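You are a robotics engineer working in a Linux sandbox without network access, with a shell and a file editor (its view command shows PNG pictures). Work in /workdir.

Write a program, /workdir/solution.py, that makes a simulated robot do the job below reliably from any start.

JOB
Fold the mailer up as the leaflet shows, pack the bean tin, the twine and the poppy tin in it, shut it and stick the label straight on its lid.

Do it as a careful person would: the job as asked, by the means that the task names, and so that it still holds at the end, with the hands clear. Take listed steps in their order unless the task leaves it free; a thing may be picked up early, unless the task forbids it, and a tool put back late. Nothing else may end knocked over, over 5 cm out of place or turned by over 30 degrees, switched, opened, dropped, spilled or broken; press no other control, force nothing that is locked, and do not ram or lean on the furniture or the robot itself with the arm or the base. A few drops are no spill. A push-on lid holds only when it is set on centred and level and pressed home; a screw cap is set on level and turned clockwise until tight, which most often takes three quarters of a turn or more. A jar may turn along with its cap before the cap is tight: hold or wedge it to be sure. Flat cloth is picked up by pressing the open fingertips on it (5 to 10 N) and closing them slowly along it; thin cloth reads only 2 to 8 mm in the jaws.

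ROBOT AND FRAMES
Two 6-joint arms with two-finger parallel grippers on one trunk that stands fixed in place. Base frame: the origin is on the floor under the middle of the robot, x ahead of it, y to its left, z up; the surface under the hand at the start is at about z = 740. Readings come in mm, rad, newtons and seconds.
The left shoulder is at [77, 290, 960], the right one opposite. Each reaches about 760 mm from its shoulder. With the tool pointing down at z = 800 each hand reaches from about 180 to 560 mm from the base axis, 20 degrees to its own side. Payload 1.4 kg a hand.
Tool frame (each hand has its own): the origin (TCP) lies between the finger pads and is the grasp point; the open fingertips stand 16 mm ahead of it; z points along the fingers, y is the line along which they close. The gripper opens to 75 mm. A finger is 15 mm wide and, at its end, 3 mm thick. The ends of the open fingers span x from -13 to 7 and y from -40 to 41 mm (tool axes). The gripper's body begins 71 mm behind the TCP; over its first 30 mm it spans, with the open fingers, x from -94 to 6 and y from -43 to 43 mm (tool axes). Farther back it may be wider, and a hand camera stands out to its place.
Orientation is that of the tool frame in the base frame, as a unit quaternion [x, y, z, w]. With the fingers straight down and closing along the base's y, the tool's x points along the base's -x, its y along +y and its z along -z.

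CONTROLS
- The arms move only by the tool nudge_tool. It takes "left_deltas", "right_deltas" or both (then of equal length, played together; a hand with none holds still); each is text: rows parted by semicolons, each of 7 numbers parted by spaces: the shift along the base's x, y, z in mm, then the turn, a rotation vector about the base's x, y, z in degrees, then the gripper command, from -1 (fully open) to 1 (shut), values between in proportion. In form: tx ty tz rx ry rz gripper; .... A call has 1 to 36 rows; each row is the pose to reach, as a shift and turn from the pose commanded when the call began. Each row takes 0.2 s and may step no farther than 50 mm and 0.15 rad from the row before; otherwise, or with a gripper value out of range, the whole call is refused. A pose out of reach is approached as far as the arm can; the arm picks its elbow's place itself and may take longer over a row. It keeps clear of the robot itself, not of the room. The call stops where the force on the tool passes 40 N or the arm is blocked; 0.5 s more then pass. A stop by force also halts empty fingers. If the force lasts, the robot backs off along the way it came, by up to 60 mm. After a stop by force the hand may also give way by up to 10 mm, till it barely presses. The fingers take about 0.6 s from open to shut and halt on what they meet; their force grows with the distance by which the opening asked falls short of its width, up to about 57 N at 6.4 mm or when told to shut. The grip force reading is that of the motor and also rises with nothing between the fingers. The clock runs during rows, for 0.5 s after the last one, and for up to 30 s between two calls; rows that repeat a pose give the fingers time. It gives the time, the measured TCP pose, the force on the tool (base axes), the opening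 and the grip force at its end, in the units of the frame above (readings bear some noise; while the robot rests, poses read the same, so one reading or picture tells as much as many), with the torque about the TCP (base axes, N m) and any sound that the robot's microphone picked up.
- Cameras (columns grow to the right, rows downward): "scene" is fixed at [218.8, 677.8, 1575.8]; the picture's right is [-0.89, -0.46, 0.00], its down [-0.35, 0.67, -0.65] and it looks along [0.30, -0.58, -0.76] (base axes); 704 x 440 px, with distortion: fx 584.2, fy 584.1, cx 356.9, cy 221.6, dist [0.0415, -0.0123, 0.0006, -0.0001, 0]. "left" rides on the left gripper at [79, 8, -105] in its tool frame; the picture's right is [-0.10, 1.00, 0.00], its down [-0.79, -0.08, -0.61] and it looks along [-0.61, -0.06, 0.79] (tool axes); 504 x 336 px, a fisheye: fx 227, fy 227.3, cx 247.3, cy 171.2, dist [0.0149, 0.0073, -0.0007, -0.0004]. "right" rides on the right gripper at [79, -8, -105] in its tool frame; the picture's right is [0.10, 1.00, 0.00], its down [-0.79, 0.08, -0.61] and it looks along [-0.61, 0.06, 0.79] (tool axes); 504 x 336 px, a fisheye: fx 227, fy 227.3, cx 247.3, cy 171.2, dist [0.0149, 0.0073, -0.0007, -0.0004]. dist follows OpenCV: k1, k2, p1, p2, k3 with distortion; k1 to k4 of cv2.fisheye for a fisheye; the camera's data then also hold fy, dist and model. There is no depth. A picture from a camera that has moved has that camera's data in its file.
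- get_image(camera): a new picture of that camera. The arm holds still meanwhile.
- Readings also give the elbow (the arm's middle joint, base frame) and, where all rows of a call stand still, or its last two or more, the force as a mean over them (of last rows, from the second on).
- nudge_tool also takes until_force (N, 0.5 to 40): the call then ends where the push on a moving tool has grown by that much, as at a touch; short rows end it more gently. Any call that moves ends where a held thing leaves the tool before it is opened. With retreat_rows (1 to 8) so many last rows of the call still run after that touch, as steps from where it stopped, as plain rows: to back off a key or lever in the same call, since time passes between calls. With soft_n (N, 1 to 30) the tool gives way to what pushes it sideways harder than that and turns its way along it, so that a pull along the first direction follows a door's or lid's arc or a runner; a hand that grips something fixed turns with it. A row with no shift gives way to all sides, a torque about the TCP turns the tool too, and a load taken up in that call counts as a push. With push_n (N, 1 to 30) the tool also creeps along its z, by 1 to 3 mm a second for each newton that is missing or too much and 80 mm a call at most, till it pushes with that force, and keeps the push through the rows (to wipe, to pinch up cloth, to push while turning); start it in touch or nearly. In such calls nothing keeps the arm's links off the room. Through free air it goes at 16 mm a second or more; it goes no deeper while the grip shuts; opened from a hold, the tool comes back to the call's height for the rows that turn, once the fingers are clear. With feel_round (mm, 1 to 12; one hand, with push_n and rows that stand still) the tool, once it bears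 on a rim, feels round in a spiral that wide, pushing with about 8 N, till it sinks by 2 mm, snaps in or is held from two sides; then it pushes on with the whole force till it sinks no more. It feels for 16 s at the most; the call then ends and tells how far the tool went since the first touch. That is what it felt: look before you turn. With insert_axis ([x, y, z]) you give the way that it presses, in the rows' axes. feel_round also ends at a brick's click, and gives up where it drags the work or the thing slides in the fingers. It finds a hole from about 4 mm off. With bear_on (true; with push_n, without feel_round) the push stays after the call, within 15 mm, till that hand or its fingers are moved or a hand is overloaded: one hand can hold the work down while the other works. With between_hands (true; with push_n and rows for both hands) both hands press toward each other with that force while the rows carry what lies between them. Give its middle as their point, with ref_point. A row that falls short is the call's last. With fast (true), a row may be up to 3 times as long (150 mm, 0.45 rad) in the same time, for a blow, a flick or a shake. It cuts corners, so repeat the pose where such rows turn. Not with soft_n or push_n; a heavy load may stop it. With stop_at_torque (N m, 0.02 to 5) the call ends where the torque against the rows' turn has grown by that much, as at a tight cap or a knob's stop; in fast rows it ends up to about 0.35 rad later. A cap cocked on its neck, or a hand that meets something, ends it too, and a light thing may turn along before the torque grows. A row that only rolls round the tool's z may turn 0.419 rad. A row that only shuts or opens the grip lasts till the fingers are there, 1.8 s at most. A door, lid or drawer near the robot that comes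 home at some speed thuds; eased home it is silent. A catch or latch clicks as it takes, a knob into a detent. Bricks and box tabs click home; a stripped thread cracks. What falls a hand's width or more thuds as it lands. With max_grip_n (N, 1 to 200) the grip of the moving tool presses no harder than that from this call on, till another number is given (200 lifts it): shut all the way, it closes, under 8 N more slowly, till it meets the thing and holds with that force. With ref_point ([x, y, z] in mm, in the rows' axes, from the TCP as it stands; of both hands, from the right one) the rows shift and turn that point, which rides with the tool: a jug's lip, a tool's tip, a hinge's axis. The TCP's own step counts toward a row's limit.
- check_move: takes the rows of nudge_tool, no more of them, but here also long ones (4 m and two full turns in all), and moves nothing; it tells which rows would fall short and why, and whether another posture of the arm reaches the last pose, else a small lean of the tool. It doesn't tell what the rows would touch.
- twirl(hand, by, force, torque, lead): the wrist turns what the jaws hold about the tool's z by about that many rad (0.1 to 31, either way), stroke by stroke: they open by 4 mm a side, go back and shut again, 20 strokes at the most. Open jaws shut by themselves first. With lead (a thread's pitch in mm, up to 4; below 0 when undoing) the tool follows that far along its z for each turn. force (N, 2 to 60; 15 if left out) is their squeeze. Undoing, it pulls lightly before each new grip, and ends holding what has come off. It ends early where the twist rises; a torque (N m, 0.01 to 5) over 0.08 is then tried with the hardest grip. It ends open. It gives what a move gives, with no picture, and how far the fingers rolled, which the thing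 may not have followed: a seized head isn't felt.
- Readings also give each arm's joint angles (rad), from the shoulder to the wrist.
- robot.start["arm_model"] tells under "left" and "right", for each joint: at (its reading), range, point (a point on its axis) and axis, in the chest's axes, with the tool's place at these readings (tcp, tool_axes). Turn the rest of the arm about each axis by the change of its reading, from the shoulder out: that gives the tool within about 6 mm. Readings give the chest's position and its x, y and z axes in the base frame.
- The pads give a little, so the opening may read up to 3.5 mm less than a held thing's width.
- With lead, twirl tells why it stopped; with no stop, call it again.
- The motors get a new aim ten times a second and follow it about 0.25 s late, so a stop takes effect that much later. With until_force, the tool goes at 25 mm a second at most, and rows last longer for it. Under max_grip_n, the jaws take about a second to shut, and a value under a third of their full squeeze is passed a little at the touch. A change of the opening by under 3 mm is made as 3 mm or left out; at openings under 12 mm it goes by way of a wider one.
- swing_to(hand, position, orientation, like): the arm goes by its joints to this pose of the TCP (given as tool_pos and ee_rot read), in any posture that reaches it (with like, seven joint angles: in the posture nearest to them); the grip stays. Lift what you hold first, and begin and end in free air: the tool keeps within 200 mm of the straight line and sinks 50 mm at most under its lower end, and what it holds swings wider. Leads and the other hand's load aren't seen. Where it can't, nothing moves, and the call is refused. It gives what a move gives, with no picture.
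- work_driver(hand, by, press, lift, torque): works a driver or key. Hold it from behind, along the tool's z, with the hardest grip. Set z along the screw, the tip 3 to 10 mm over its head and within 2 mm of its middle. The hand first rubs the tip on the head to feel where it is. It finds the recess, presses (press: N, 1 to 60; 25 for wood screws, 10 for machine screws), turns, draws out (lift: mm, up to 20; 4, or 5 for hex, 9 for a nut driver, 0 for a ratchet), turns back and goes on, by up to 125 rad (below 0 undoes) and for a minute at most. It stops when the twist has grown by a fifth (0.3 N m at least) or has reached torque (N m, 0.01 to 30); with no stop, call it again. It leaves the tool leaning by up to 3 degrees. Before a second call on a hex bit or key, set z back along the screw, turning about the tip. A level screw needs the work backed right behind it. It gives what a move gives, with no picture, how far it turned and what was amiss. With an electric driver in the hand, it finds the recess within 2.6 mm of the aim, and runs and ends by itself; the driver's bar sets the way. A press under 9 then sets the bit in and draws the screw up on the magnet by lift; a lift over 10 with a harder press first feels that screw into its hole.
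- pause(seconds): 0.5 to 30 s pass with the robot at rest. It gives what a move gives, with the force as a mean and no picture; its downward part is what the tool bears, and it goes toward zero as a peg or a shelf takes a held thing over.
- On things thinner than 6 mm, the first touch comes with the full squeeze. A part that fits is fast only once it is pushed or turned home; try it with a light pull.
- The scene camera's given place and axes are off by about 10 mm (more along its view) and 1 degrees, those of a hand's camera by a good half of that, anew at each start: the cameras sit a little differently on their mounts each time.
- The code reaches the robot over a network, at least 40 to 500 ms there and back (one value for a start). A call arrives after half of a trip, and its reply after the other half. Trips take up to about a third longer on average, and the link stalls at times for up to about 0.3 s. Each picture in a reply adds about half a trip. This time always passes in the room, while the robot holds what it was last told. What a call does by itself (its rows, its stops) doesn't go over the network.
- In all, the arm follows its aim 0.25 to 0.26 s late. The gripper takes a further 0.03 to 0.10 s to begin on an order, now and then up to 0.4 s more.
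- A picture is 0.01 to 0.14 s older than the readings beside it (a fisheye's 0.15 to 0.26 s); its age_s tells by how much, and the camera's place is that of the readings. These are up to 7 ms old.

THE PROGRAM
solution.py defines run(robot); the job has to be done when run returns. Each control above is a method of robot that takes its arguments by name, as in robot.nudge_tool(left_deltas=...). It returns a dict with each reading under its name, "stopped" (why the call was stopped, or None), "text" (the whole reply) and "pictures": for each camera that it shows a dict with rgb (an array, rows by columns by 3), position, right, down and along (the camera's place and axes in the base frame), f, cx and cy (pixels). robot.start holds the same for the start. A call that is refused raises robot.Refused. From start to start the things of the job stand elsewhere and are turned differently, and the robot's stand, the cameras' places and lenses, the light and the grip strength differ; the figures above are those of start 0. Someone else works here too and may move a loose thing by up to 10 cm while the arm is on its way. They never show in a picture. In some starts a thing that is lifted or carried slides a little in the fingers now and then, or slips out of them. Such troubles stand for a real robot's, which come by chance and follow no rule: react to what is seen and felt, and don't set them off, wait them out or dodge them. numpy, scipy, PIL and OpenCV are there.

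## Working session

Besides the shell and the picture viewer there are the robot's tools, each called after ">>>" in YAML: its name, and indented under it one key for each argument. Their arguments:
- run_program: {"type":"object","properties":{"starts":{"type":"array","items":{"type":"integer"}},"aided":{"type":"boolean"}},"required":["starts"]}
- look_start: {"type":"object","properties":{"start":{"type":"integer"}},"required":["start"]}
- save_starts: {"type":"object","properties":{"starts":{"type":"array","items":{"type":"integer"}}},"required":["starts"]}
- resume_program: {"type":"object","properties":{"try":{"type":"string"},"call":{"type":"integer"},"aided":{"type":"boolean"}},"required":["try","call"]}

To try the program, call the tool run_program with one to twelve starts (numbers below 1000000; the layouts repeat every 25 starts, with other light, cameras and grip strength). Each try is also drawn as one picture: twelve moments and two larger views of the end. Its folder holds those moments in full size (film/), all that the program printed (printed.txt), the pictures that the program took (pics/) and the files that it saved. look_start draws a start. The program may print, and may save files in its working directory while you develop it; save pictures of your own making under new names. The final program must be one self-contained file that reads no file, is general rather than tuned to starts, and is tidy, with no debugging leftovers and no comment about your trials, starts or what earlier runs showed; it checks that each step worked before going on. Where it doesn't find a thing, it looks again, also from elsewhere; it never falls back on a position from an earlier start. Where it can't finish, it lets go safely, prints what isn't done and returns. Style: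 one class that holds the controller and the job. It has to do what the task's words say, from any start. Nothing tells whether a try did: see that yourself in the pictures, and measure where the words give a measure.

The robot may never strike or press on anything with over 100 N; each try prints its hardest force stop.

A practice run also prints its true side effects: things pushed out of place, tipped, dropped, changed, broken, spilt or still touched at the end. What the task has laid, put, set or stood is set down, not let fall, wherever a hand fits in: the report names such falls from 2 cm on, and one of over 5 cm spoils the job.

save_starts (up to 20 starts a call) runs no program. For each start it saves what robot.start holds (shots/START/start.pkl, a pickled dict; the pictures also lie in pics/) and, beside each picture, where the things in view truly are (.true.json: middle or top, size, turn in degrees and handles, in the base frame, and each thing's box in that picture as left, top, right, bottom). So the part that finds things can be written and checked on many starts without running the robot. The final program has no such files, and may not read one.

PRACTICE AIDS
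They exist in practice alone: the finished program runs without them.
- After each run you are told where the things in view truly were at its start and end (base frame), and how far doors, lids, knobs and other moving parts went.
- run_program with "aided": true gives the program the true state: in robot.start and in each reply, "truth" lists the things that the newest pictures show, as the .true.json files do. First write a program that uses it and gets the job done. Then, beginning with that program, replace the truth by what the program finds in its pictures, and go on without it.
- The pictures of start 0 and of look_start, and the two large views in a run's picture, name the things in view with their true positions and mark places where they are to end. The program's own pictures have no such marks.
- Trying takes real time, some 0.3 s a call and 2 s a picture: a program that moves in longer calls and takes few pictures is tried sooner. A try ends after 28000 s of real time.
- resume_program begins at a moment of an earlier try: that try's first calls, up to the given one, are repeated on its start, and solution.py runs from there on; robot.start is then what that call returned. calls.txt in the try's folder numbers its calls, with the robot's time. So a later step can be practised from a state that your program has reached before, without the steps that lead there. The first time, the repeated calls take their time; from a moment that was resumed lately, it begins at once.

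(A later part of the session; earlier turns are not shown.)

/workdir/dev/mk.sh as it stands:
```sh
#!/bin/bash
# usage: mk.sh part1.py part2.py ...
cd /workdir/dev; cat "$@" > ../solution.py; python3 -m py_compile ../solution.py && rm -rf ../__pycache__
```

```bash
cd /workdir; awk '/MARK fold_wings/{p=1} /MARK shut/{p=0} p' runs/121_start1011/dbg.txt | cut -c1-150; for s in 5024 5003; do grep -B2 -A2 "force on the tool" runs/121_start$s/dbg.txt | cut -c1-170; done; grep -B6 -A8 "force on the tool" runs/121_start1018/dbg.txt | cut -c1-170;  for s in 5024 0; do echo $s; grep -E "fold_ear l|Lbe=|raise_strip l|SPECIAL" runs/121_start$s/dbg.txt | cut -c1-130| head -48; done
```

```text
MARK fold_wings call 580 real 1651
585 LOOK l 659 0.85  | off: x-1 | 
588 fold_tuck l [ 63.  13. 188.] err [ 0. -2. -2.] op 2 tuck=93 lid=3 x=388 tilt=8
589 fold_tuck l [-20.  61. 250.] err [4. 0. 9.] op 45 tuck=50 x=386 tilt=0
593 LOOK l 605 0.80 tuck=50 lid=5 | off: lid+4 x-3 | 
596 swing_lid_shut l [ 48. -12. 219.] err [ 1.  2. -0.] op 64 tuck=63 lid=6
597 swing_lid_shut l [ 33. -12. 196.] err [1. 2. 4.] op 61 tuck=89 lid=11 back=91
598 swing_lid_shut l [ 33. -11. 186.] err [3. 3. 6.] op 54 tuck=105
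599 swing_lid_shut l [ 30. -12. 177.] err [2. 2. 8.] op 44 tuck=116
600 swing_lid_shut l [ 31. -17. 161.] err [-1. -3.  2.] op 33 tuck=137
602 swing_lid_shut l [ 22. -14. 157.] err [  0.   0. -13.] op 42 tuck=134 x=384 tilt=2
603 swing_lid_shut l [ -4. -12. 146.] err [7. 2. 3.] op 42 lid=21 x=369 y=-34 tilt=0
604 swing_lid_shut l [-13. -12. 137.] err [6. 2. 7.] op 42 lid=30
605 swing_lid_shut l [-21. -12. 120.] err [3. 2. 4.] op 42 tuck=129 lid=45
606 swing_lid_shut l [-27. -13. 107.] err [2. 1. 2.] op 42 tuck=126 lid=56 x=365
607 swing_lid_shut l [-37. -13.  87.] err [-5.  1. -9.] op 42 tuck=119 lid=71
608 swing_lid_shut l [-37. -14.  86.] err [-3. -0. -5.] op 42 tuck=110 lid=76 x=369 y=-36
609 swing_lid_shut l [-48. -10.  78.] err [-3.  4. -9.] op 60 tuck=95 lid=84 x=366
610 swing_lid_shut l [-52.  -9.  76.] err [ 3.  5. -6.] op 75 tuck=93 lid=86 y=-34
611 swing_lid_shut l [-52.  -9.  72.] err [ 6.  5. -4.] op 75 tuck=88 lid=91
612 swing_lid_shut l [-51. -10.  71.] err [ 9.  4. -3.] op 75 F [ 2. -1. 12.] 
613 swing_lid_shut l [-52.  -9.  70.] err [ 9.  5. -4.] op 75 F [ 1.  1. 16.] 
614 swing_lid_shut l [-46. -16. 125.] err [ 2. -2.  1.] op 75 lid=89 tuck=91
619 LOOK l 810 0.89 lid=87 tuck=92 | off: x-2 | 
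87 set_aside r [-28. 333.  34.] err [-5. -1. -7.] op 48 
88 set_aside r [-23. 338.   8.] err [0. 4. 8.] op 47 
   >> 89 ['stopped in row 1 (right hand): the force on the tool passed its limit at 40 N (the readings are from after the stop); the commanded pose is now the measured on
95 LOOK r 678 0.98  | off:  | 
101 slide r [-169.  212.    4.] err [-4. -3.  1.] op 0 F [8. 0. 6.] x=368 y=-59 yaw=11
695 LOOK r 745 0.84  | off: lid-6 y+1 | 
698 tap r [ 32. -51. 107.] err [ 5. -7. 19.] op 0 
   >> 699 ['stopped in row 3 (right hand): the force on the tool passed its limit at 52 N (the readings are from after the stop); the commanded pose is now the measured o
701 tap r [-31. -40.  75.] err [  2.   4. -13.] op 0 
702 shut_by_touch r [-50.   8.  73.] err [-8.  8. -1.] op 0 ly=-4
73 slide r [175. 358.  10.] err [-11.   7.  -5.] op 0 F [ 4. -6.  5.] 
76 spot poppy tin right (array([ 460.2, -310.4]), -85, np.float64(1.3)) err (array([-3.9,  2.9]), -1)
83 hover r [ 31. 300. 122.] err [-8.  5.  3.] op 75 
84 spot bean tin right (array([ 366.1, -226.4]), -46, np.float64(1.2)) err (array([-6.2, -0.4]), -1)
89 set_aside r [207. 313.   9.] err [ 5. -1.  8.] op 48 
   >> 90 ["right hand out of reach, approached as far as the arm can: row 1 (row 1: the arm can't take that pose from this posture; short by 0.0 mm and 0.07 rad)"]
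   >> 91 ['stopped in row 6 (right hand): the force on the tool passed its limit at 40 N (the readings are from after the stop); the commanded pose is now the measured on
94 spot twine right (array([ 576. , -197.4]), -79, np.float64(1.3)) err (array([-7.7, -1.5]), -78)
   >> 98 ['stopped in row 4 (right hand): the held thing left the tool; the commanded pose is now the measured one']
102 spot twine scene (array([ 592.5, -269.3]), 50, np.float64(2.7)) err (array([2.8, 2.7]), 23)
104 hover r [267. 292. 113.] err [-8.  2. -7.] op 75 
105 spot twine right (array([ 594.9, -271.6]), 43, np.float64(2.6)) err (array([5.2, 0.3]), 16)
110 set_aside r [264. 276.  11.] err [ 1.  3. 11.] op 55 
   >> 111 ["right hand out of reach, approached as far as the arm can: row 1 (row 1: the arm can't take that pose from this posture; short by 0.0 mm and 0.052 rad)"]
112 set_aside r [269. 269.  63.] err [ 6. -4.  5.] op 68 
5024
289 fold_back_wall r [124. 173. 262.] err [4. 3. 2.] op 0 Lbe=-33 front=57 back=91
310 fold_ear l [-29. 220. 169.] err [ 1. -0. -1.] op 0 
311 fold_ear l [-81. 200.  70.] err [3. 1. 3.] op 0 
312 fold_ear l [-86. 133.  13.] err [-2.  4. -3.] op 0 
314 fold_ear l [-41.  65.  24.] err [-0.  2. -2.] op 0 Lfe=157 x=382 yaw=1
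315 fold_ear l [-24. 195. 178.] err [ 6. -5.  8.] op 0 Lfe=90
320 fold_ear l [-29. 220. 169.] err [ 1. -0. -1.] op 0 
321 fold_ear l [117. 189.  61.] err [-4.  3. -3.] op 0 
322 fold_ear l [103. 117.  11.] err [-2.  1. -3.] op 0 Lbe=-27
324 fold_ear l [58. 61. 28.] err [ 3.  1. -1.] op 0 Lbe=172 back=80
325 fold_ear l [-21. 195. 176.] err [ 9. -5.  6.] op 0 
329 LOOK l 542 0.93 Lbe=99 back=80 | off:  | 
333 LOOK l 480 0.90 Lbe=105 back=80 | off: x-2 | 
336 look r [-29. 208. 240.] err [1. 3. 5.] op 55 Lbe=96
435 raise_strip l [-15. 248.  -1.] err [-3.  8. -4.] op 0 Linner=11
436 raise_strip l [-13.  51. 125.] err [-1. -2. -1.] op 0 Linner=39 Ltop=10 Louter=90
437 raise_strip l [-12. 234.  83.] err [-0.  4. -7.] op 0 Linner=19 Ltop=1 Louter=44
451 roll_strip l [-12.  94.  37.] err [-2.  3. -2.] op 49 Lfe=90 Ltop=97 Linner=42 Lbe=90
0
SPECIAL: left back ear skipped, two lifts skipped
305 fold_back_wall r [123. 172. 260.] err [3. 2. 0.] op 0 Lbe=-30 front=58 back=90
326 fold_ear l [-30. 221. 167.] err [-0.  1. -3.] op 0 
327 fold_ear l [-82. 201.  70.] err [2. 2. 3.] op 0 
328 fold_ear l [-82. 129.  16.] err [ 1. -1. -1.] op 0 
330 fold_ear l [-35.  65.  26.] err [5. 2. 1.] op 0 Lfe=156 back=85 x=386 y=-2 yaw=0
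331 fold_ear l [-23. 196. 176.] err [ 7. -4.  6.] op 0 Lfe=90
435 fold_ear l [-31. 221. 168.] err [-1.  1. -2.] op 0 
436 fold_ear l [-82. 201.  69.] err [2. 2. 3.] op 0 
437 fold_ear l [-84. 132.  14.] err [ 1.  3. -2.] op 0 
439 fold_ear l [-41.  70.  24.] err [ 0.  7. -2.] op 0 Lfe=158 y=-12
440 fold_ear l [-23. 196. 176.] err [ 7. -4.  6.] op 0 Lfe=93
445 fold_ear l [-29. 221. 168.] err [ 1.  1. -2.] op 0 
446 fold_ear l [116. 200.  61.] err [-1.  2. -5.] op 0 
447 fold_ear l [ 95. 129.  12.] err [-1.  2. -3.] op 0 Lbe=-22
449 fold_ear l [54. 63. 25.] err [ 1.  3. -3.] op 0 Lbe=172 front=88
450 fold_ear l [-21. 199. 177.] err [ 9. -1.  7.] op 0 Lbe=97
454 LOOK l 401 0.91 Lbe=103 back=89 | off: Lfe-9 Lbe+6 | 
458 LOOK l 340 0.87 Lbe=104 back=89 | off: Lfe-9 Lbe+7 y+3 | 
461 raise_strip l [-15. 241.   4.] err [-3.  9.  1.] op 0 Linner=15
462 raise_strip l [-12.  53. 119.] err [ 0. -3.  0.] op 0 Linner=42 Ltop=10 Louter=90
463 raise_strip l [-12. 233.  86.] err [ 0.  3. -4.] op 0 Linner=20 Ltop=1 Louter=43
477 roll_strip l [-13.  92.  39.] err [-3.  1. -0.] op 49 Lfe=90 Ltop=98 Linner=44 Lbe=90
```

```bash
cd /workdir; sed -n '/def tap/,$p' src/p8_label.py; awk '/MARK shut/{p=1} p' runs/121_start5003/dbg.txt | cut -c1-260 | tail -32
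```

```text
    def tap(self, places, force):
        self.move('right', *(one for x, y in places for one in (
            step((x, y, 88), (5, 15, -30), pace=15), step((x, y, 74)), step(push=(0, 0, -force), rows=2),
            step((x - 3, y, 88), push=NO_PUSH, rows=2))))

    def press_label(self):
        """Press the label on all over and the lid home once more, and check both."""
        def shut_by_touch(force):
            self.move('right', step((-42, 0, 95)), step((-42, 0, 74), pace=6))
            self.bear_down('right', force)
            height = self.where('right')[2]
            self.move('right', step((-45, 0, 95), push=NO_PUSH, rows=3))
            return height < LID_HEIGHT + 6

        self.park('left')
        self.look('right')
        self.fly('right', (30, 44, 125), (5, 15, -30), 0)
        for x in (30, 0, -30):
            self.tap([(x, y) for y in (44, 22, 0, -22, -44)], 5)
        home = any(shut_by_touch(force) for force in (12, 18, 24))
        self.rise('right', 160)
        seen = self.label_on_lid()
        self.look('right', HIGH_VIEW, {'lid': (50, 92)})
        if not home or self.angle('lid') < 76:
            raise RuntimeError('the lid is not quite shut')
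        if seen is None or abs(seen.yaw) > 5:
            raise RuntimeError('the label is not straight on the lid')

    def stick_label(self):
        def fetch():
            self.spread_arms()
            self.find('label')
            self.park('left')
            self.look('right')
            corner, roll, pitch = self.approach_label()
            self.peel_label(corner, roll, pitch)
            return self.lay_label(corner, roll)

        if not any(fetch() for _ in range(3)):
            raise RuntimeError('the label does not come off its backing')

656 LOOK r 838 0.88  | off:  | 
658 spot label left (array([472.7, 394.6]), -35, np.float64(1.5)) err (array([0.6, 5. ]), 1)
660 peel_label l [-229.  416.   80.] err [1. 1. 4.] op 0 lz=822
662 peel_label l [-211.  372.  188.] err [-0. -2. -2.] op 0 lx=-201 ly=331 lz=907 lyaw=-15 ltilt=42
663 lay_label l [ -6.  43. 162.] err [ 3. -1.  0.] op 0 lx=8 ly=4 lz=884 lyaw=-8 ltilt=40
664 look r [-29. 205. 231.] err [ 1. -0. -4.] op 59 ly=6
667 LOOK r 420 0.66  | off: x-2 y+2 | x=471 yaw=-29
668 lay_label l [-30.  46.  92.] err [-2.  2. -5.] op 0 lx=-6 lz=833 lyaw=0 ltilt=15
676 LOOK r 304 0.58  | off: y+2 | 
677 LABEL seen (array([-1.1, 11.1]), np.float64(0.9)) true [np.float64(-5.2), np.float64(5.1), np.float64(0.4), 83.6] [470.5 -31.  -28.9]
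678 lay_label l [-27.  36.  96.] err [ 0.  2. -1.] op 0 lx=-2 ly=-5 ltilt=17
682 LOOK r 273 0.56  | off: y+2 | 
683 LABEL seen (array([ 0.2, -2.2]), np.float64(-0.6)) true [np.float64(-1.1), np.float64(-4.1), np.float64(-0.6), 83.5] [470.  -31.1 -28.6]
684 lay_label l [-31.  35.  81.] err [-2.  1. -0.] op 0 tuck=94 lid=85 y=-34 lx=-7 lz=827 ltilt=5
686 lay_label r [26. -9. 83.] err [-2. -3.  7.] op 0 
687 bear_down r [ 23. -10.  77.] err [-5. -4.  1.] op 0 F [-2.  4. 12.] lid=91 tuck=88 ly=-3 lz=820 ltilt=2
688 lay_label l [-25.  33.  88.] err [ 1. -1.  1.] op 14 lx=-4 ly=-7 lz=827
689 lay_label l [-68.  49. 150.] err [ 3. -0.  9.] op 14 lx=-7 ly=-2 lz=814
690 lay_label r [24. -8. 94.] err [-4. -2. -6.] op 0 
MARK stick_label call 690 real 1917
695 LOOK r 745 0.84  | off: lid-6 y+1 | 
698 tap r [ 32. -51. 107.] err [ 5. -7. 19.] op 0 
   >> 699 ['stopped in row 3 (right hand): the force on the tool passed its limit at 52 N (the readings are from after the stop); the commanded pose is now the measured one']
701 tap r [-31. -40.  75.] err [  2.   4. -13.] op 0 
702 shut_by_touch r [-50.   8.  73.] err [-8.  8. -1.] op 0 ly=-4
703 bear_down r [-49.  10.  71.] err [-7. 10. -3.] op 0 F [ 4. -2. 22.] 
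704 shut_by_touch r [-50.   7.  80.] err [ -5.   7. -15.] op 0 
710 LOOK r 576 0.79  | off:  | 
711 LABEL seen (array([ -6.4, -13.4]), np.float64(0.1)) true [np.float64(-7.1), np.float64(-3.8), np.float64(0.1), 91.2] [466.  -32.1 -27.3]
715 LOOK r 737 0.85 lid=85 | off: lid-6 | 
MARK press_label call 715 real 1975
END 715 real 1975
```

```bash
cd /workdir; grep -h " tap " runs/121_start{0,1011,1017,1021,5024}/dbg.txt runs/108*/dbg.txt | cut -c1-110 | head -40; sed -n '1,/def tap/p' src/p8_label.py
```

```text
789 tap r [ -4. -43.  87.] err [-1.  1. -1.] op 0 lyaw=1
    # ------------------------------------------------------------ the label

    def label_grip(self, corner, roll, pitch):
        """Fingertips and tool axes for pinching the left (1) or right (-1) corner of the label's free edge."""
        label = self.things['label']
        frame = yawed(label.yaw)
        tip = label.place + frame @ (CORNER * [1, corner, 1]) + (FEEDER_HEIGHT + 1) * UP
        return tip, frame @ pitched(pitch) @ leaning((0, 0, roll))

    def plan_label_grip(self):
        """The corner, roll and pitch that the left arm has most room for."""
        def merit(choice):
            (corner, roll, pitch), frame = choice, yawed(self.things['label'].yaw)
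            tip, turn = self.label_grip(*choice)
            places = [tip + frame @ offset - turn @ TIP
                      for offset in ((-26, 0, 50), (-24, 0, 3), (0, 0, 0), (22, -40 * corner, 110))]
            room = min(inverse('left', place, turn)[1] - (clear_of_trunk(place, turn)[0] - place)[0] / 50
                       for place in places)
            return min(room, 0.15) - (62 - pitch) / 200 + 0.01 * corner - roll / 3000

        return max(((corner, roll, pitch) for corner in (1, -1) for roll in (-90, 90)
                    for pitch in (62, 54, 46, 38, 30)), key=merit)

    def turn_mailer(self, corner, roll):
        """Push the shut mailer round, clockwise, till the left wrist can lay the label square on it."""
        def within_range():
            point = self.waypoint('left', label_arc(3, corner), pitched(62) @ leaning((0, 0, roll)))
            return reach_margin('left', point['tip'], point['turn']) > 0.1

        def push(attempt):
            start, share = np.array([-WALL_X - 6, 76, 22]), 0.4 if attempt else 1
            end = start + 125 * share * level(14)
            self.fly('left', start + [-25, 0, 120], (20, 8, -70), 0)
            self.move('left', step(start + [-25, 0, 40], pace=20), step(start - [11, 0, 0]),
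                      step(start, push=(2, 0, 0), pace=4),
                      step(end, pace=6), wait(3), step(end + [-28, 12, 8], push=NO_PUSH),
                      step(end + [-50, 22, 120], pace=20))
            self.state[:2] += 88 * share * level(self.angle('yaw') - 5)[:2]
            self.expect({'yaw': self.angle('yaw') - 28 * share})
            self.park('left')
            self.look('right')

        self.until('the shut mailer cannot be turned', within_range, push)

    def approach_label(self):
        """Stand over the label till the hand's camera confirms its place; gives the grip."""
        for _ in range(4):
            before, grip = self.things['label'], self.plan_label_grip()
            self.turn_mailer(*grip[:2])
            tip, turn = self.label_grip(*grip)
            self.travel('left', tip + yawed(before.yaw) @ [-10, 0, 110], turn, 30)
            seen = self.spot(self.see('left'), 'label')
            if seen and np.linalg.norm(seen.place - before.place) < 12 and abs(seen.yaw - before.yaw) < 6:
                return grip
            self.spread_arms()
            self.find('label')
            if np.linalg.norm(self.things['label'].place - before.place) < 5:
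                self.travel('left', tip + yawed(before.yaw) @ [-10, 0, 110], turn, 30)
                return grip
        raise RuntimeError('the label does not show clearly')

    def peel_label(self, corner, roll, pitch):
        """Pinch a corner and peel it up and inward."""
        hand, frame = 'left', yawed(self.things['label'].yaw)
        tip = self.label_grip(corner, roll, pitch)[0]
        self.glide(hand, dict(tip=tip + frame @ [-26, 0, 50], pace=15), dict(tip=tip + frame @ [-24, 0, 3], pace=8),
                   dict(rows=2))
        tip = tip - 0.5 * (self.pose(hand)[0] - self.arms[hand].goal[0])
        self.glide(hand, dict(tip=tip, pace=4), dict(rows=2), dict(gap=0, rows=6), max_grip_n=30)
        tip = self.pose(hand)[0]
        self.glide(hand, *dwelling(3, (dict(tip=tip + frame @ [ahead, -inward * corner, up], pace=5)
                                       for ahead, inward, up in PEEL)))

    def label_on_lid(self):
        """Place and yaw of the label in the mailer's frame, judged by its far edge; None if there is no label."""
        self.look('right', LABEL_VIEW)
        view, (origin, axes) = self.see('right'), self.site('left')
        rows, columns = np.nonzero(colour_of(view, 'label')[0])
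        x, y = axes[:2, :2].T @ (onto_level(view, sight_lines(view, np.c_[columns, rows]), TABLE + LID_HEIGHT + 5)
                                 - origin[:2]).T
        far = (x > 12) & (x < WALL_X + 2) & (np.abs(y) < 88)
        if far.sum() < 200:
            return None
        x, y = x[far], y[far]
        middle = np.percentile(y, [1, 99]).mean()
        places = np.linspace(-40, 40, 11)
        edge = np.array([x[np.abs(y - middle - place) < 4].max(initial=0) for place in places])
        slope, distance = theilslopes(edge, places)[:2]
        return Record(place=np.array([distance - LABEL_LENGTH / 2, middle + 30 * slope, 0]),
                      yaw=-np.degrees(np.arctan(slope)))

    def lay_label(self, corner, roll):
        """Touch the far edge down, square the label by sight and lower it; False if the fingers prove empty.

        The glue holds on to the lower finger, so the other hand pins the label while the fingers draw out.
        """
        def held(angle, back=0, **more):
            return step(shift + turn @ (label_arc(angle, corner) - [back, 0, 0]),
                        turn @ pitched(62) @ leaning((0, 0, roll)),
                        pace=4, **more)

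        shift, turn, lower = np.zeros(3), np.eye(3), 7 * np.sign(roll)
        self.move('left', step(held(45)['at'] + 30 * UP, held(45)['lean'], pace=35), wait(1))
        self.look('right')
        self.move('left', *dwelling(3, (held(angle) for angle in (45, 38, 30, 22, 15))))
        for _ in range(3):
            seen = self.label_on_lid()
            if seen is None:
                self.rise('left', 200)
                return False
            if abs(seen.yaw) < 1.5 and np.linalg.norm(seen.place) < 6:
                break
            back = yawed(-np.clip(seen.yaw, -12, 12))
            shift, turn = back @ (shift - seen.place), back @ turn
            self.move('left', held(15, rows=4), wait(3))
        self.move('left', held(8), wait(3), held(3), wait(3))
        self.fly('right', (28, -6, 135), (-10, 30, -90), 0)
        self.move('right', step((28, -6, 88)), step((28, -6, 76), pace=4))
        self.bear_down('right', 10)
        self.move('left', held(3, gap=14, finger=lower, rows=4), max_grip_n=200)
        self.move('left', *dwelling(3, (held(3, back, finger=lower) for back in (6, 12, 20, 30, 42))),
                  step(held(3, 42)['at'] + [0, 15, 60]))
        self.move('right', step(push=NO_PUSH, rows=2), step((28, -6, 100)))
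        return True

    def tap(self, places, force):
```

```bash
cd /workdir/src; ls; wc -l p*.py; cat mk.sh; cat sub.py
```

```text
drags.pkl
dry.py
hooks.py
job.py
mk.sh
mkprobe.py
off.py
p1_math.py
p2_vision.py
p3_control.py
p3a_tables.py
p4_see.py
p5_goods.py
p6_fold.py
p7_pack.py
p8_label.py
p9_end.py
pr.py
redo.py
show.sh
sub.py
t1.py
wrap.py
x1.py
x10.py
x11.py
x12.py
x13.py
x14.py
x15.py
x16.py
x17.py
x18.py
x19.py
x2.py
x20.py
x21.py
x22.py
x23.py
x24.py
x25.py
x3.py
x4.py
x5.py
x6.py
x7.py
x8.py
x9.py
   320 p1_math.py
   356 p2_vision.py
   291 p3_control.py
    65 p3a_tables.py
   239 p4_see.py
   204 p5_goods.py
   487 p6_fold.py
   149 p7_pack.py
   166 p8_label.py
    53 p9_end.py
    10 pr.py
  2340 total
#!/bin/bash
# mk.sh            -> final program
# mk.sh 'go(robot,...)' -> dev program
cd /workdir/src; cat p1_math.py p2_vision.py p3a_tables.py p3_control.py p4_see.py p5_goods.py p6_fold.py $(ls p7*.py p8*.py 2>/dev/null) p9_end.py > job.py
if [ -z "$1" ]; then cp job.py ../solution.py; else (cat job.py hooks.py; [ -n "$2" ] && cat "$2"; echo "def run(robot): $1") > ../solution.py; fi
python3 -m py_compile ../solution.py && rm -rf ../__pycache__
def sub(f,a,b):
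    s=open('/workdir/src/'+f).read(); assert s.count(a)==1,(f,a,s.count(a)); open('/workdir/src/'+f,'w').write(s.replace(a,b))
```

```bash
cd /workdir/src; cat p7_pack.py
```

```text
    # ------------------------------------------------------------ packing

    def in_mailer(self, name):
        origin, axes = self.site('left')
        return bool(np.all(np.abs(axes.T @ (self.things[name].place - origin))[:2] < (WALL_X, WALL_Y)))

    def put_in(self, name):
        """Set a thing down in its place in the mailer; if it is lost on the way, find where it lies."""
        hand, (pitch, yaw, gap, way) = 'right', PACKING[name]
        path = [step(np.array(at, float), pitched(tilt) @ yawed(yaw) @ leaning((pitch, 0, 0)), pace=5)
                for *at, tilt in way]
        beside, first, last, turn = (-55, 210, 120), path[0]['at'], path[-1]['at'], path[0]['lean']

        def past_the_rim():
            return not self.holding() or np.linalg.norm(self.where(hand) - first) < 11

        def enter(attempt):
            if attempt:
                self.move(hand, step((-25, first[1], 115), pace=15))
            self.fly(hand, beside, turn)
            if self.holding():
                self.look('left')
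            if self.holding():
                self.fly(hand, (-25, first[1], 115), turn)
                self.move(hand, step((*first[:2], 95), pace=12), step(first, pace=8), wait(2))

        self.pick(name, [pitch])
        self.rise(hand, 110)
        self.until(f'the {name} does not go into the mailer', past_the_rim, enter)
        if self.holding():
            self.move(hand, *path[1:], step(push=(0, 0, -2), rows=3))
        arrived, over_it = self.holding(), np.all(np.abs(self.where(hand)[:2]) < (WALL_X, WALL_Y))
        self.carried = None
        if over_it:
            self.move(hand, step(gap=gap, rows=4), step(push=NO_PUSH), step(self.where(hand) - 40 * turn[:, 2], pace=8),
                      step(last - 135 * turn[:, 2], pace=20), max_grip_n=200)
            self.fly(hand, beside, turn)
            self.things[name] = Record(place=self.waypoint(hand, last)['tip'], yaw=0)
        if not arrived and not self.search(name, 6 if over_it else 14) and not over_it:
            raise RuntimeError(f'the {name} is lost')

    def pack(self):
        for name in GOODS:
            self.until(f'the {name} is not in the mailer', lambda: self.in_mailer(name), lambda _: self.put_in(name), 5)

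    # ------------------------------------------------------------ wings, tuck flap and lid

    def on_lid(self, name, **angles):
        """Turn and shift of a part of the lid, with the other creases as they stand."""
        return panel(name, **{'back': self.angle('back'), 'lid': self.angle('lid'), **angles})

    def fold_wing(self, hand):
        """Sweep the wing round with one finger, then pinch it flat on the lid."""
        def against(angle, radius, gap, push, off):
            turn, shift = self.on_lid('wing', wing=angle)
            lean = [np.interp(angle, [25, 110], ends) for ends in ((5, 0), (60, 72), (-85, -90))]
            return step(turn @ [LID_X + 56, 87.2 + radius, -off] + shift, lean, gap=gap, finger=-gap / 2,
                        push=push * turn[:, 2])

        turn, shift = self.on_lid('lid')
        flat, beside, lean = turn @ [190, 50, 3] + shift, ((0, 250, 160), (10, 40, -75)), (5, 60, -85)
        self.fly(hand, *beside, FULL_GAP)
        self.fly(hand, (90, 185, 130), lean, finger=-37.5)
        self.move(hand, against(0, 48, FULL_GAP, 0, 25), *dwelling(3, (against(*values) for values in WING_SWEEP)))
        self.move(hand, step(flat, gap=15, push=NO_PUSH, rows=4), step(gap=0, rows=4), max_grip_n=20)
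        self.move(hand, step(flat - [12, 0, 0], gap=60, rows=4), step(flat + [-15, 60, 0], pace=12),
                  step(flat + [-15, 130, 20], lean, pace=20), step(*beside, pace=30), max_grip_n=200)
        self.fly(hand, *HIGH_VIEW)
        self.expect({hand + ' wing': 93})

    def fold_wings(self):
        def act(hand):
            self.hold_front_wall(OTHER[hand], -35, WING_ROOM)
            self.fold_wing(hand)
            self.release_front_wall({hand + ' wing': (0, 110), 'lid': (-15, 25)})

        self.look('right')
        for hand in HANDS:
            self.until(f'the {hand} wing is not in', lambda: self.angle(hand + ' wing') > 76, lambda _: act(hand))

    def fold_tuck(self, hand='left'):
        """Pinch the flap from above and turn it down toward the robot."""
        def gripping(angle, out=0, press=4):
            lid = np.interp(angle, [65, 102], [self.angle('lid'), -14])
            turn = pitched(self.angle('back') + lid + angle - 90) @ leaning((0, 35, -90))
            flap, shift = self.on_lid('tuck', lid=lid, tuck=angle)
            return step(flap @ [TUCK_X + 30, 15, 0] + shift - out * turn[:, 2], turn, push=-press * UP,
                        twist=np.cross(-0.03 * flap[:, 0], -press * UP))

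        start = max(0, self.angle('tuck'))
        self.fly(hand, (-20, 220, 290), (10, 45, -85), 45)
        self.move(hand, {**gripping(start, 70, 0), 'pace': 25}, gripping(start, 0, 0), step(gap=0, rows=5),
                  max_grip_n=20)
        self.move(hand, *dwelling(3, (gripping(angle) for angle in (start, 20, 45, 70, 90, 102) if angle >= start)))
        self.move(hand, wait(5), gripping(80, 0, 3), gripping(65, 0, 2), gripping(58, 0, 0), step(gap=45, rows=3),
                  {**gripping(58, 80, 0), 'pace': 20}, max_grip_n=200)
        self.expect({'tuck': 54})
        self.look(hand, HIGH_VIEW, {'tuck': (0, 90), 'lid': (-15, 25)})

    def swing_lid_shut(self, hand='left', y=-14):
        """Steer the flap inside the front wall, one finger on it and one behind the lid; then press the lid home."""
        def tool(pitch):
            return pitched(pitch) @ leaning((0, 25, -90))

        def straddling(lid, tuck, radius, gap, pitch, on_flap, on_lid=0, off=1.5):
            (flap, shift), cover = self.on_lid('tuck', lid=lid, tuck=tuck), self.on_lid('lid', lid=lid)[0]
            return step(flap @ [TUCK_X + radius, y, -off] + shift, tool(pitch), gap=gap, finger=-gap / 2,
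                        push=on_flap * (flap[:, 2] if tuck > 90 else -cover[:, 0]) + on_lid * cover[:, 2])

        def pressing(lid, radius, gap, pitch, push):
            cover, shift = self.on_lid('lid', lid=lid)
            return step(cover @ [LID_X + radius, y, -1.5] + shift, tool(pitch), gap=gap, finger=gap / 2,
                        push=push * cover[:, 2], rows=3)

        lid, tuck = self.angle('lid'), self.angle('tuck')
        pitch, upright = max(12, 0.55 * lid), lid < 28
        if not upright:
            self.fly(OTHER[hand], (80, 200, 110), (0, 55, 0), 0)
            self.move(OTHER[hand], step((84, 110, 66), (-3, 56, 0), pace=20), step((84, 16, 58)),
                      step((WALL_X + 9, 16, 58), pace=3))
        self.fly(hand, (-30, 120, 280), (10, 35, -85), 64)
        self.move(hand, {**straddling(lid, tuck, 42, 64, pitch + 3, 0, off=45), 'pace': 25},
                  straddling(lid, tuck, 42, 64, pitch, 0, off=8))
        self.arms[hand].extra, first, lid = np.zeros(3), lid, min(lid + 4, 42)
        for values in ((first, tuck + 8, 42, 64, pitch, 1), (lid, max(90, tuck), 42, 62, pitch, 1.8),
                       (lid, 106, 44, 54, pitch, 2.2),
                       (lid, 118, 46, 44, pitch, 2, 0.7), (lid, 135, 46, 33, pitch, 1, 0.5),
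                       (lid, 135, 46, 33, pitch, 1, 0.5),
                       (lid + 4, 114, 44, 44, pitch + 2, 1.5, 0.7)):
            self.insist(hand, straddling(*values))
        for values in (one for one in LID_SWING if one[0] > lid + 8):
            self.insist(hand, straddling(*values))
            if upright and 40 < values[0] < 60:
                self.state[:2] -= LID_DRAG / 2 * level(self.angle('yaw'))[:2]
        for values in LID_PRESS:
            self.move(hand, pressing(*values), wait(3))
        self.move(hand, wait(10), *(pressing(angle, 90, FULL_GAP, 3, 0) for angle in (90, 80, 55)))
        self.rise(hand, 200)
        if not upright:
            self.move(OTHER[hand], step((85, 16, 58)), step((85, 130, 80), pace=20), step((40, 230, 140), pace=30))
        self.expect({'lid': 90, 'tuck': 90, 'left wing': 90, 'right wing': 90})
        self.look(hand, HIGH_VIEW, {'lid': (10, 92), 'tuck': (50, 110)})

    def shut(self):
        self.fly('right', (-70, 270, 170), (10, 20, -75))
        self.look('left')
        self.until('the tuck flap is not folded', lambda: self.angle('tuck') > 42, lambda _: self.fold_tuck())
        self.until('the lid does not stay shut', lambda: self.angle('lid') > 75, lambda _: self.swing_lid_shut(), 5)
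```

```bash
cd /workdir/src; cat p5_goods.py; cat p3a_tables.py
```

```text
    # ------------------------------------------------------------ finding the goods and the label

    def spot(self, view, name):
        """The best match for a thing in a picture, or None."""
        mask, sure = colour_of(view, name)
        if name == 'twine':
            card = np.zeros(mask.shape, np.uint8)
            lines = sight_lines(view, np.c_[columns, rows])
            card[rows, columns] = np.isfinite(depths(panel_frames(self.state), view.eye, lines)).any(0)
            mask &= cv2.dilate(card, np.ones((9, 9), np.uint8)) == 0
        fits = []
        for contour in blobs(mask, sure & mask):
            fit = fit_shape(view, contour, GOODS.get(name, LABEL))
            x, y, _ = fit.place
            sides = (150, 580) if name == 'label' else (self.table.right - 60, 330)
            if self.table.near - 30 < x < self.table.far + 70 * (y < -200) and sides[0] < y < sides[1]:
                fits.append(fit)
        return min(fits, key=lambda fit: fit.miss, default=None)

    def search(self, name, tolerance=14):
        """Look for a thing with the scene camera, then from above its side of the table; False if it is not found."""
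        hand = 'left' if name == 'label' else 'right'
        best = self.spot(self.see('scene'), name)
        for place in sorted(OVERLOOKS, key=lambda place: abs(place[0] - best.place[0]) if best else 0):
            if best is None or best.miss > 3.3:
                seen = self.spot(self.overlook(hand, *place), name)
                best = min(filter(None, (best, seen)), key=lambda fit: fit.miss, default=None)
        if best is None or best.miss > tolerance:
            return False
        self.things[name] = best
        return True

    def find(self, name):
        if not self.search(name):
            raise RuntimeError(f'the {name} is not found')

    def footprint(self, name, margin=0):
        thing, shape = self.things[name], GOODS.get(name, FEEDER)
        corners = cv2.convexHull(np.float32(shape[:, :2]))[:, 0]
        corners = corners * (1 + margin / np.abs(corners).max(0))
        return corners @ yawed(thing.yaw)[:2, :2].T + thing.place[:2]

    def distance_map(self, without, outlines=()):
        """For each place on the table, the distance to the mailer, the other goods and these outlines."""
        return distances([*panel_outlines(self.state), *outlines,
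                          *(self.footprint(name) for name in self.things if name != without)])

    # ------------------------------------------------------------ handling the goods

    def lid_room(self, tip, turn):
        """How far the hand's shadow on the table stays from that of the upright lid."""
        shadow = cv2.convexHull(np.float32(tip + (HAND_CORNERS - TIP) @ turn.T)[:, :2].copy())
        return min([99, *(-cv2.pointPolygonTest(shadow, corner[:2].tolist(), True)
                          for corner in np.vstack(panel_outlines(self.state)) if corner[2] > TABLE + 100)])

    def grasp(self, name, pitches, shift=0):
        """Tool axes for taking a thing across its width, or None if it is out of reach or hemmed in."""
        thing = self.things[name]
        others = [np.float32(self.footprint(other)) for other in self.things if other != name]
        others += [np.float32(outline[:, :2]) for outline in panel_outlines(self.state)
                   if outline[:, 2].max() > TABLE + 25]
        for pitch in pitches:
            choices = []
            for yaw in range(-105, 106, 15) if name == 'twine' else (thing.yaw - 180, thing.yaw, thing.yaw + 180):
                turn = yawed(yaw) @ leaning((pitch, 0, 0))
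                tip = thing.place + shift + 4 * UP
                margin = min(reach_margin('right', tip - turn[:, 2] * back, turn) for back in (0, 110))
                corners = tip + (HAND_CORNERS - TIP) @ turn.T
                room = min([self.lid_room(tip, turn) - 10,
                            *(-cv2.pointPolygonTest(other, (tip + turn[:, 1] * k)[:2].tolist(), True)
                              for other in others for k in (-37, 37))])
                if margin > 0.04 and room > 5 and corners[:, 0].min() > TRUNK_FRONT + 10:
                    choices.append((min(margin, 0.4) + min(room, 30) / 100, yaw, turn))
            if choices:
                return max(choices)[2]
        return None

    def drag_pose(self, name):
        """Tool axes with which the shut fingertips reach the top of a thing, leaning away from the lid if need be."""
        tip = self.things[name].place + 8 * UP
        return max((reaching('right', [tip], roll, inward)[1] for roll, inward in ((90, 0), (0, -15), (0, -30))),
                   key=lambda turn: min(20, self.lid_room(tip, turn)))

    def hover(self, name, pitches):
        """Stand over a thing till the hand's camera confirms its place; gives the grasp, if there is one."""
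        for _ in range(5):
            before, grasp = self.things[name], self.grasp(name, pitches)
            turn = self.drag_pose(name) if grasp is None else grasp
            self.travel('right', before.place + 25 * UP - 100 * turn[:, 2], turn, FULL_GAP)
            seen = self.spot(self.see('right'), name)
            if seen is None or seen.miss > 8:
                self.rise('right', 220)
                self.find(name)
                continue
            self.things[name] = seen
            turned = name != 'twine' and abs(wrapped(seen.yaw - before.yaw, 180)) >= 12
            if np.linalg.norm(seen.place - before.place) < 12 and not turned:
                return self.grasp(name, pitches)
        raise RuntimeError(f'the {name} does not show clearly')

    def free_places(self, name, outlines, cost):
        """Places within easy reach where a thing is clear of all else, the best first and 20 mm apart."""
        points = map_points()
        x, y = points[..., 0], points[..., 1]
        reach = np.linalg.norm(points[..., :2] - shoulder('right')[:2], axis=-1)
        allowed = ((reach > 250) & (reach < 528) & (y < -60) & (y > self.table.right + 40)
                   & (x > max(self.table.near + 45, 290)) & (x < self.table.far - 50))
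        crowding = np.maximum(0, 48 - self.distance_map(name, outlines))
        costs = np.where(allowed, cost(points) + 30 * crowding, np.inf)
        while np.isfinite(costs).any():
            best = points.reshape(-1, 3)[costs.argmin()]
            costs[np.linalg.norm(points - best, axis=-1) < 20] = np.inf
            yield best

    def way_nearer(self, name):
        """A free place where a thing can be taken, even if it stops short, and whether the way there is open."""
        def crowding(points):
            passing = [on_map(free, (start + (points - start) * part) @ [1, 1j, 0]) for part in np.linspace(0.25, 1, 7)]
            return np.maximum(0, 42 - np.min(passing, axis=0))

        def cost(points):
            return (np.linalg.norm(points - [430, -320, TABLE], axis=-1) + 0.5 * np.linalg.norm(points - start, axis=-1)
                    + 6 * crowding(points))

        def handy(goal):
            return all(self.grasp(name, CLEARING_PITCHES, goal - start - short * unit(goal - start)) is not None
                       for short in (20, 0))

        start, free = self.things[name].place, self.distance_map(name)
        goals = list(self.free_places(name, [], cost))[:30]
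        goal = next(filter(handy, goals), goals[0])
        return goal, handy(goal) and crowding(goal) < 7

    def draw_nearer(self, name):
        """Slide a thing to a free place nearer by with the fingertips on its top."""
        start, turn = self.things[name].place, self.drag_pose(name)
        goal, top = self.way_nearer(name)[0], GOODS[name][:, 2].max() * UP
        touch = level(heading(start - shoulder('right'))) * (-14 if name == 'twine' else 0) + top
        self.travel('right', start + touch + 25 * UP - 45 * turn[:, 2], turn, 0)
        self.glide('right', dict(tip=start + touch + 12 * UP), dict(tip=start + touch, pace=4))
        self.slide('right', goal + touch, turn, 9)
        self.rise('right', 90)
        self.things[name].place = goal

    def holding(self):
        return 40 < self.opening('right') < 60

    def pick(self, name, pitches):
        """Take a thing by its sides and lift it."""
        for _ in range(7):
            turn = self.hover(name, pitches)
            if turn is None:
                self.draw_nearer(name)
                continue
            tip = self.things[name].place + 4 * UP
            self.glide('right', dict(tip=tip + 45 * UP, turn=turn, pace=20), dict(tip=tip + 22 * UP, pace=6), {})
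            drift = (self.pose('right')[0] - self.arms['right'].goal[0]) * [0.6, 0.6, 0]
            self.glide('right', dict(tip=tip - drift, pace=4), dict(gap=0, rows=6), max_grip_n=22)
            if self.holding():
                self.glide('right', dict(tip=tip + 38 * UP))
            if self.holding():
                self.carried = name, turn
                return
            self.glide('right', dict(gap=FULL_GAP, rows=4), dict(tip=tip + 60 * UP), max_grip_n=200)
        raise RuntimeError(f'the {name} cannot be picked up')

    def set_aside(self, outlines=()):
        """Set the thing in the hand down at a free place; False if it is lost on the way and had to be found again."""
        (name, turn), self.carried = self.carried, None
        goal = next(self.free_places(name, outlines, lambda points: np.linalg.norm(points - ASIDE, axis=-1)))
        above = np.r_[goal[:2], self.arms['right'].goal[0][2]]
        self.glide('right', dict(tip=above, turn=yawed(-heading(turn[:, 2])) @ turn, pace=20))
        if self.holding():
            self.glide('right', dict(tip=goal + 12 * UP, pace=6), dict(tip=goal + 2 * UP, pace=3),
                       dict(load=-2 * UP, rows=2))
            self.things[name] = Record(place=goal, yaw=0)
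        lost = not self.holding()
        self.glide('right', dict(gap=68, rows=4), dict(load=NO_PUSH), dict(tip=goal + 60 * UP, pace=15), max_grip_n=200)
        if lost:
            self.rise('right', 220)
            self.find(name)
        return not lost

    def clear_away(self, outlines):
        """Set the goods that lie within these outlines, or awkwardly, down beside them.

        What has to be slid nearer goes first while its way is open; set down, the others would bar it.
        """
        def order(name):
            early = self.grasp(name, CLEARING_PITCHES) is None and self.way_nearer(name)[1]
            return not early, np.linalg.norm(self.things[name].place - shoulder('right'))

        zone, settled = drawn(outlines), []
        for _ in range(8):
            in_the_way = [name for name in GOODS if name not in settled
                          and ((drawn([self.footprint(name, 4)]) & zone).any() or self.grasp(name, [12]) is None)]
            if not in_the_way:
                return
            name = min(in_the_way, key=order)
            self.pick(name, CLEARING_PITCHES)
            settled += [name] * self.set_aside(outlines)
        raise RuntimeError('the goods cannot be cleared away')

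# ---------------------------------------------------------------- paths of the fingertips

# What the right hand passes low over, beside the blank.
HAND_ROOM = [(-140, 0), (-140, -185), (-65, -185), (-65, -292), (65, -292), (65, -200), (420, -175), (420, 0)]
# What the left hand sweeps below the top of the label feeder, in each part of the work.
FLAT_ROOM = [(-140, 0), (-140, 285), (70, 285), (70, 220), (330, 220), (330, 0)]
EAR_ROOM, ROLL_ROOM, WING_ROOM = oblong(-130, 220, 0, 315), oblong(-130, 90, 0, 360), oblong(-10, 90, 0, 260)
# Gripping a flat panel between its edge and its face: (the hand's tilt, where the load bears, the jaws' travel).
PRISE_STEPS = (-3.3, 0, 0), (-2.6, 10, 5), (-2.1, 15, 10), (-1.6, 20, 14), (-1, 20, 18), (-0.3, 20, 22)
# Back wall: (angle, distance behind the card, lean), then (angle, radius, distance, lean, push, drag to the crease).
BACK_SWEEP = ((20, 27, (30, 65, 0)), (40, 25, (25, 68, 10)), (60, 20, (15, 68, 15)), (80, 16, (10, 62, 10)),
              (100, 13, (8, 50, 0)), (120, 7, (0, 35, 0)))
BACK_PRESS = ((130, 170, 7, (-5, 25, 0), 1, 1), (135, 120, 6, (-6, 22, 0), 1.4, 1.4),
              (136, 80, 6, (-6, 22, 0), 2.2, 2.2),
              (138, 58, 5, (-6, 22, 0), 3, 2), (152, 58, 4, (-3, 18, 0), 5), (165, 58, 3, (0, 12, 0), 7),
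              (172, 58, 2, (0, 12, 0), 11))
BACK_RELEASE = ((165, 58, 3, (0, 12, 0), 2), (138, 70, 8, (-6, 22, 0), 0), (120, 130, 10, (-8, 35, 0), 0),
                (100, 200, 16, (5, 50, 0), 0), (80, 230, 25, (10, 55, 0), 0))
# Ears: (angle, distance behind the card, lean).
EAR_SWEEP = {'front': ((0, 6, (20, 15, -90)), (30, 9, (20, 30, -90)), (60, 11, (12, 40, -85)), (90, 10, (8, 42, -80)),
                       (120, 9, (6, 42, -80)), (145, 8, (5, 38, -80)), (160, 8, (5, 30, -80))),
             'back': ((0, 10, (0, 45, 10)), (30, 8, (0, 47, 25)), (60, 7, (10, 45, 35)), (90, 6, (20, 45, 40)),
                      (120, 4, (25, 48, 40)), (145, 5, (30, 45, 40)), (167, 5, (35, 42, 40)))}
# Side walls: (outer, top and inner crease, radius on the inner wall, lean, gap, push, drag).
ROLL_X = -12
ROLL_PATH = ((65, 5, 28, 15, 55, 30, 0.5, 0), (88, 8, 30, 15, 55, 60, 1, 0), (90, 20, 32, 15, 55, 70, 4),
             (90, 40, 34, 15, 55, 70, 5), (90, 60, 36, 17, 55, 70, 5), (90, 78, 40, 23, 48, 65, 4),
             (90, 84, 55, 31, 32, 48, 3), (90, 88, 70, 39, 14, 33, 2), (90, 88, 82, 45, 5, 26, 1))
RIDGE_LEAN = 15, 20, -50
# A strip that is bent already: (outer crease, radius on the outer wall, lean, gap, push).
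STRADDLE_PATH = ((60, 55, 52, 75, 1), (75, 52, 45, 75, 1.5), (90, 48, 35, 75, 2), (90, 42, 20, 60, 2),
                 (90, 36, 10, 45, 1.5),
                 (90, 32, 5, 26, 1))
ROLLED = {'outer': 89.7, 'top': 82, 'inner': 98, 'front_ear': 89.6, 'back_ear': 89.6}

# Clearing the goods away: the hand's pitches to try, and where they are best set down.
CLEARING_PITCHES, ASIDE = (16, 23, 30), np.array([560, -380, TABLE])
# Goods: the hand's pitch and heading, the gap that frees the thing, and the way down into the mailer (place, tilt).
# The twine shoves the bean tin against the back wall, which leaves room for the tuck flap.
PACKING = {'bean tin': (16, -90, 55, ((12, 32, 57, 20), (23, 32, 26, 20), (27, 32, 14, 20))),
           'twine': (15, 0, 64, ((-18, 28, 55, 0), (-31, 28, 30, 0), (-30, 28, 9, 0), (-18, 28, 10, 5), (-6, 28, 10, 7),
                                 (-6, 28, 10, 7), (-13, 28, 4, 2))),
           'poppy tin': (20, 0, 57, ((-13, -42, 55, 0), (-10, -42, 15, 0), (-9, -42, 3, 0)))}
# Wings: (angle, radius, gap, push, distance behind the card).
WING_SWEEP = ((0, 50, 75, 1.5, 6), (25, 50, 75, 1.5, 6), (50, 50, 75, 1.5, 5), (75, 50, 75, 1.5, 3),
              (100, 48, 75, 1.5, 3), (120, 46, 70, 1.5, 3), (140, 44, 50, 1, 2))
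# Lid between the fingers: (lid, tuck flap, radius on the flap, gap, tool pitch, push on the flap, push on the lid).
LID_SWING = ((36, 112, 43, 44, 20, 2, 1.6), (45, 113, 42, 44, 25, 2.2, 2), (53, 114, 42, 44, 29, 2.3, 2.2),
             (60, 114, 41, 44, 33, 2.3, 2.2), (66, 112, 39, 44, 36, 2.2, 2.2))
LID_DRAG = 14       # how far an upright lid draws the mailer along
# Lid under the back finger: (lid, radius, gap, tool pitch, push).
LID_PRESS = ((73, 80, 44, 22, 4), (77, 80, 60, 12, 4.5), (82, 81, 75, 6, 4.5), (88, 83, 75, 3, 4.5),
             (90, 85, 75, 3, 7), (90, 85, 75, 3, 12))
# Label: the corner's way ahead, toward the label's middle and up. A shallower pull would drag the feeder along.
PEEL = ((3, 1, 10), (3, 4, 20), (6, 9, 32), (12, 15, 45), (20, 22, 60), (22, 30, 80), (22, 40, 110))
CORNER = np.array([14 - LABEL_LENGTH / 2, LABEL_WIDTH / 2 - 11, 0])
LID_HEIGHT = 75


def label_arc(angle, corner):
    """The held corner of a label that slopes at this angle, with its far edge in place on the lid."""
    return np.array([46 - 77 * np.cos(np.radians(angle)), CORNER[1] * corner,
                     LID_HEIGHT + 2 + 77 * np.sin(np.radians(angle))])
```

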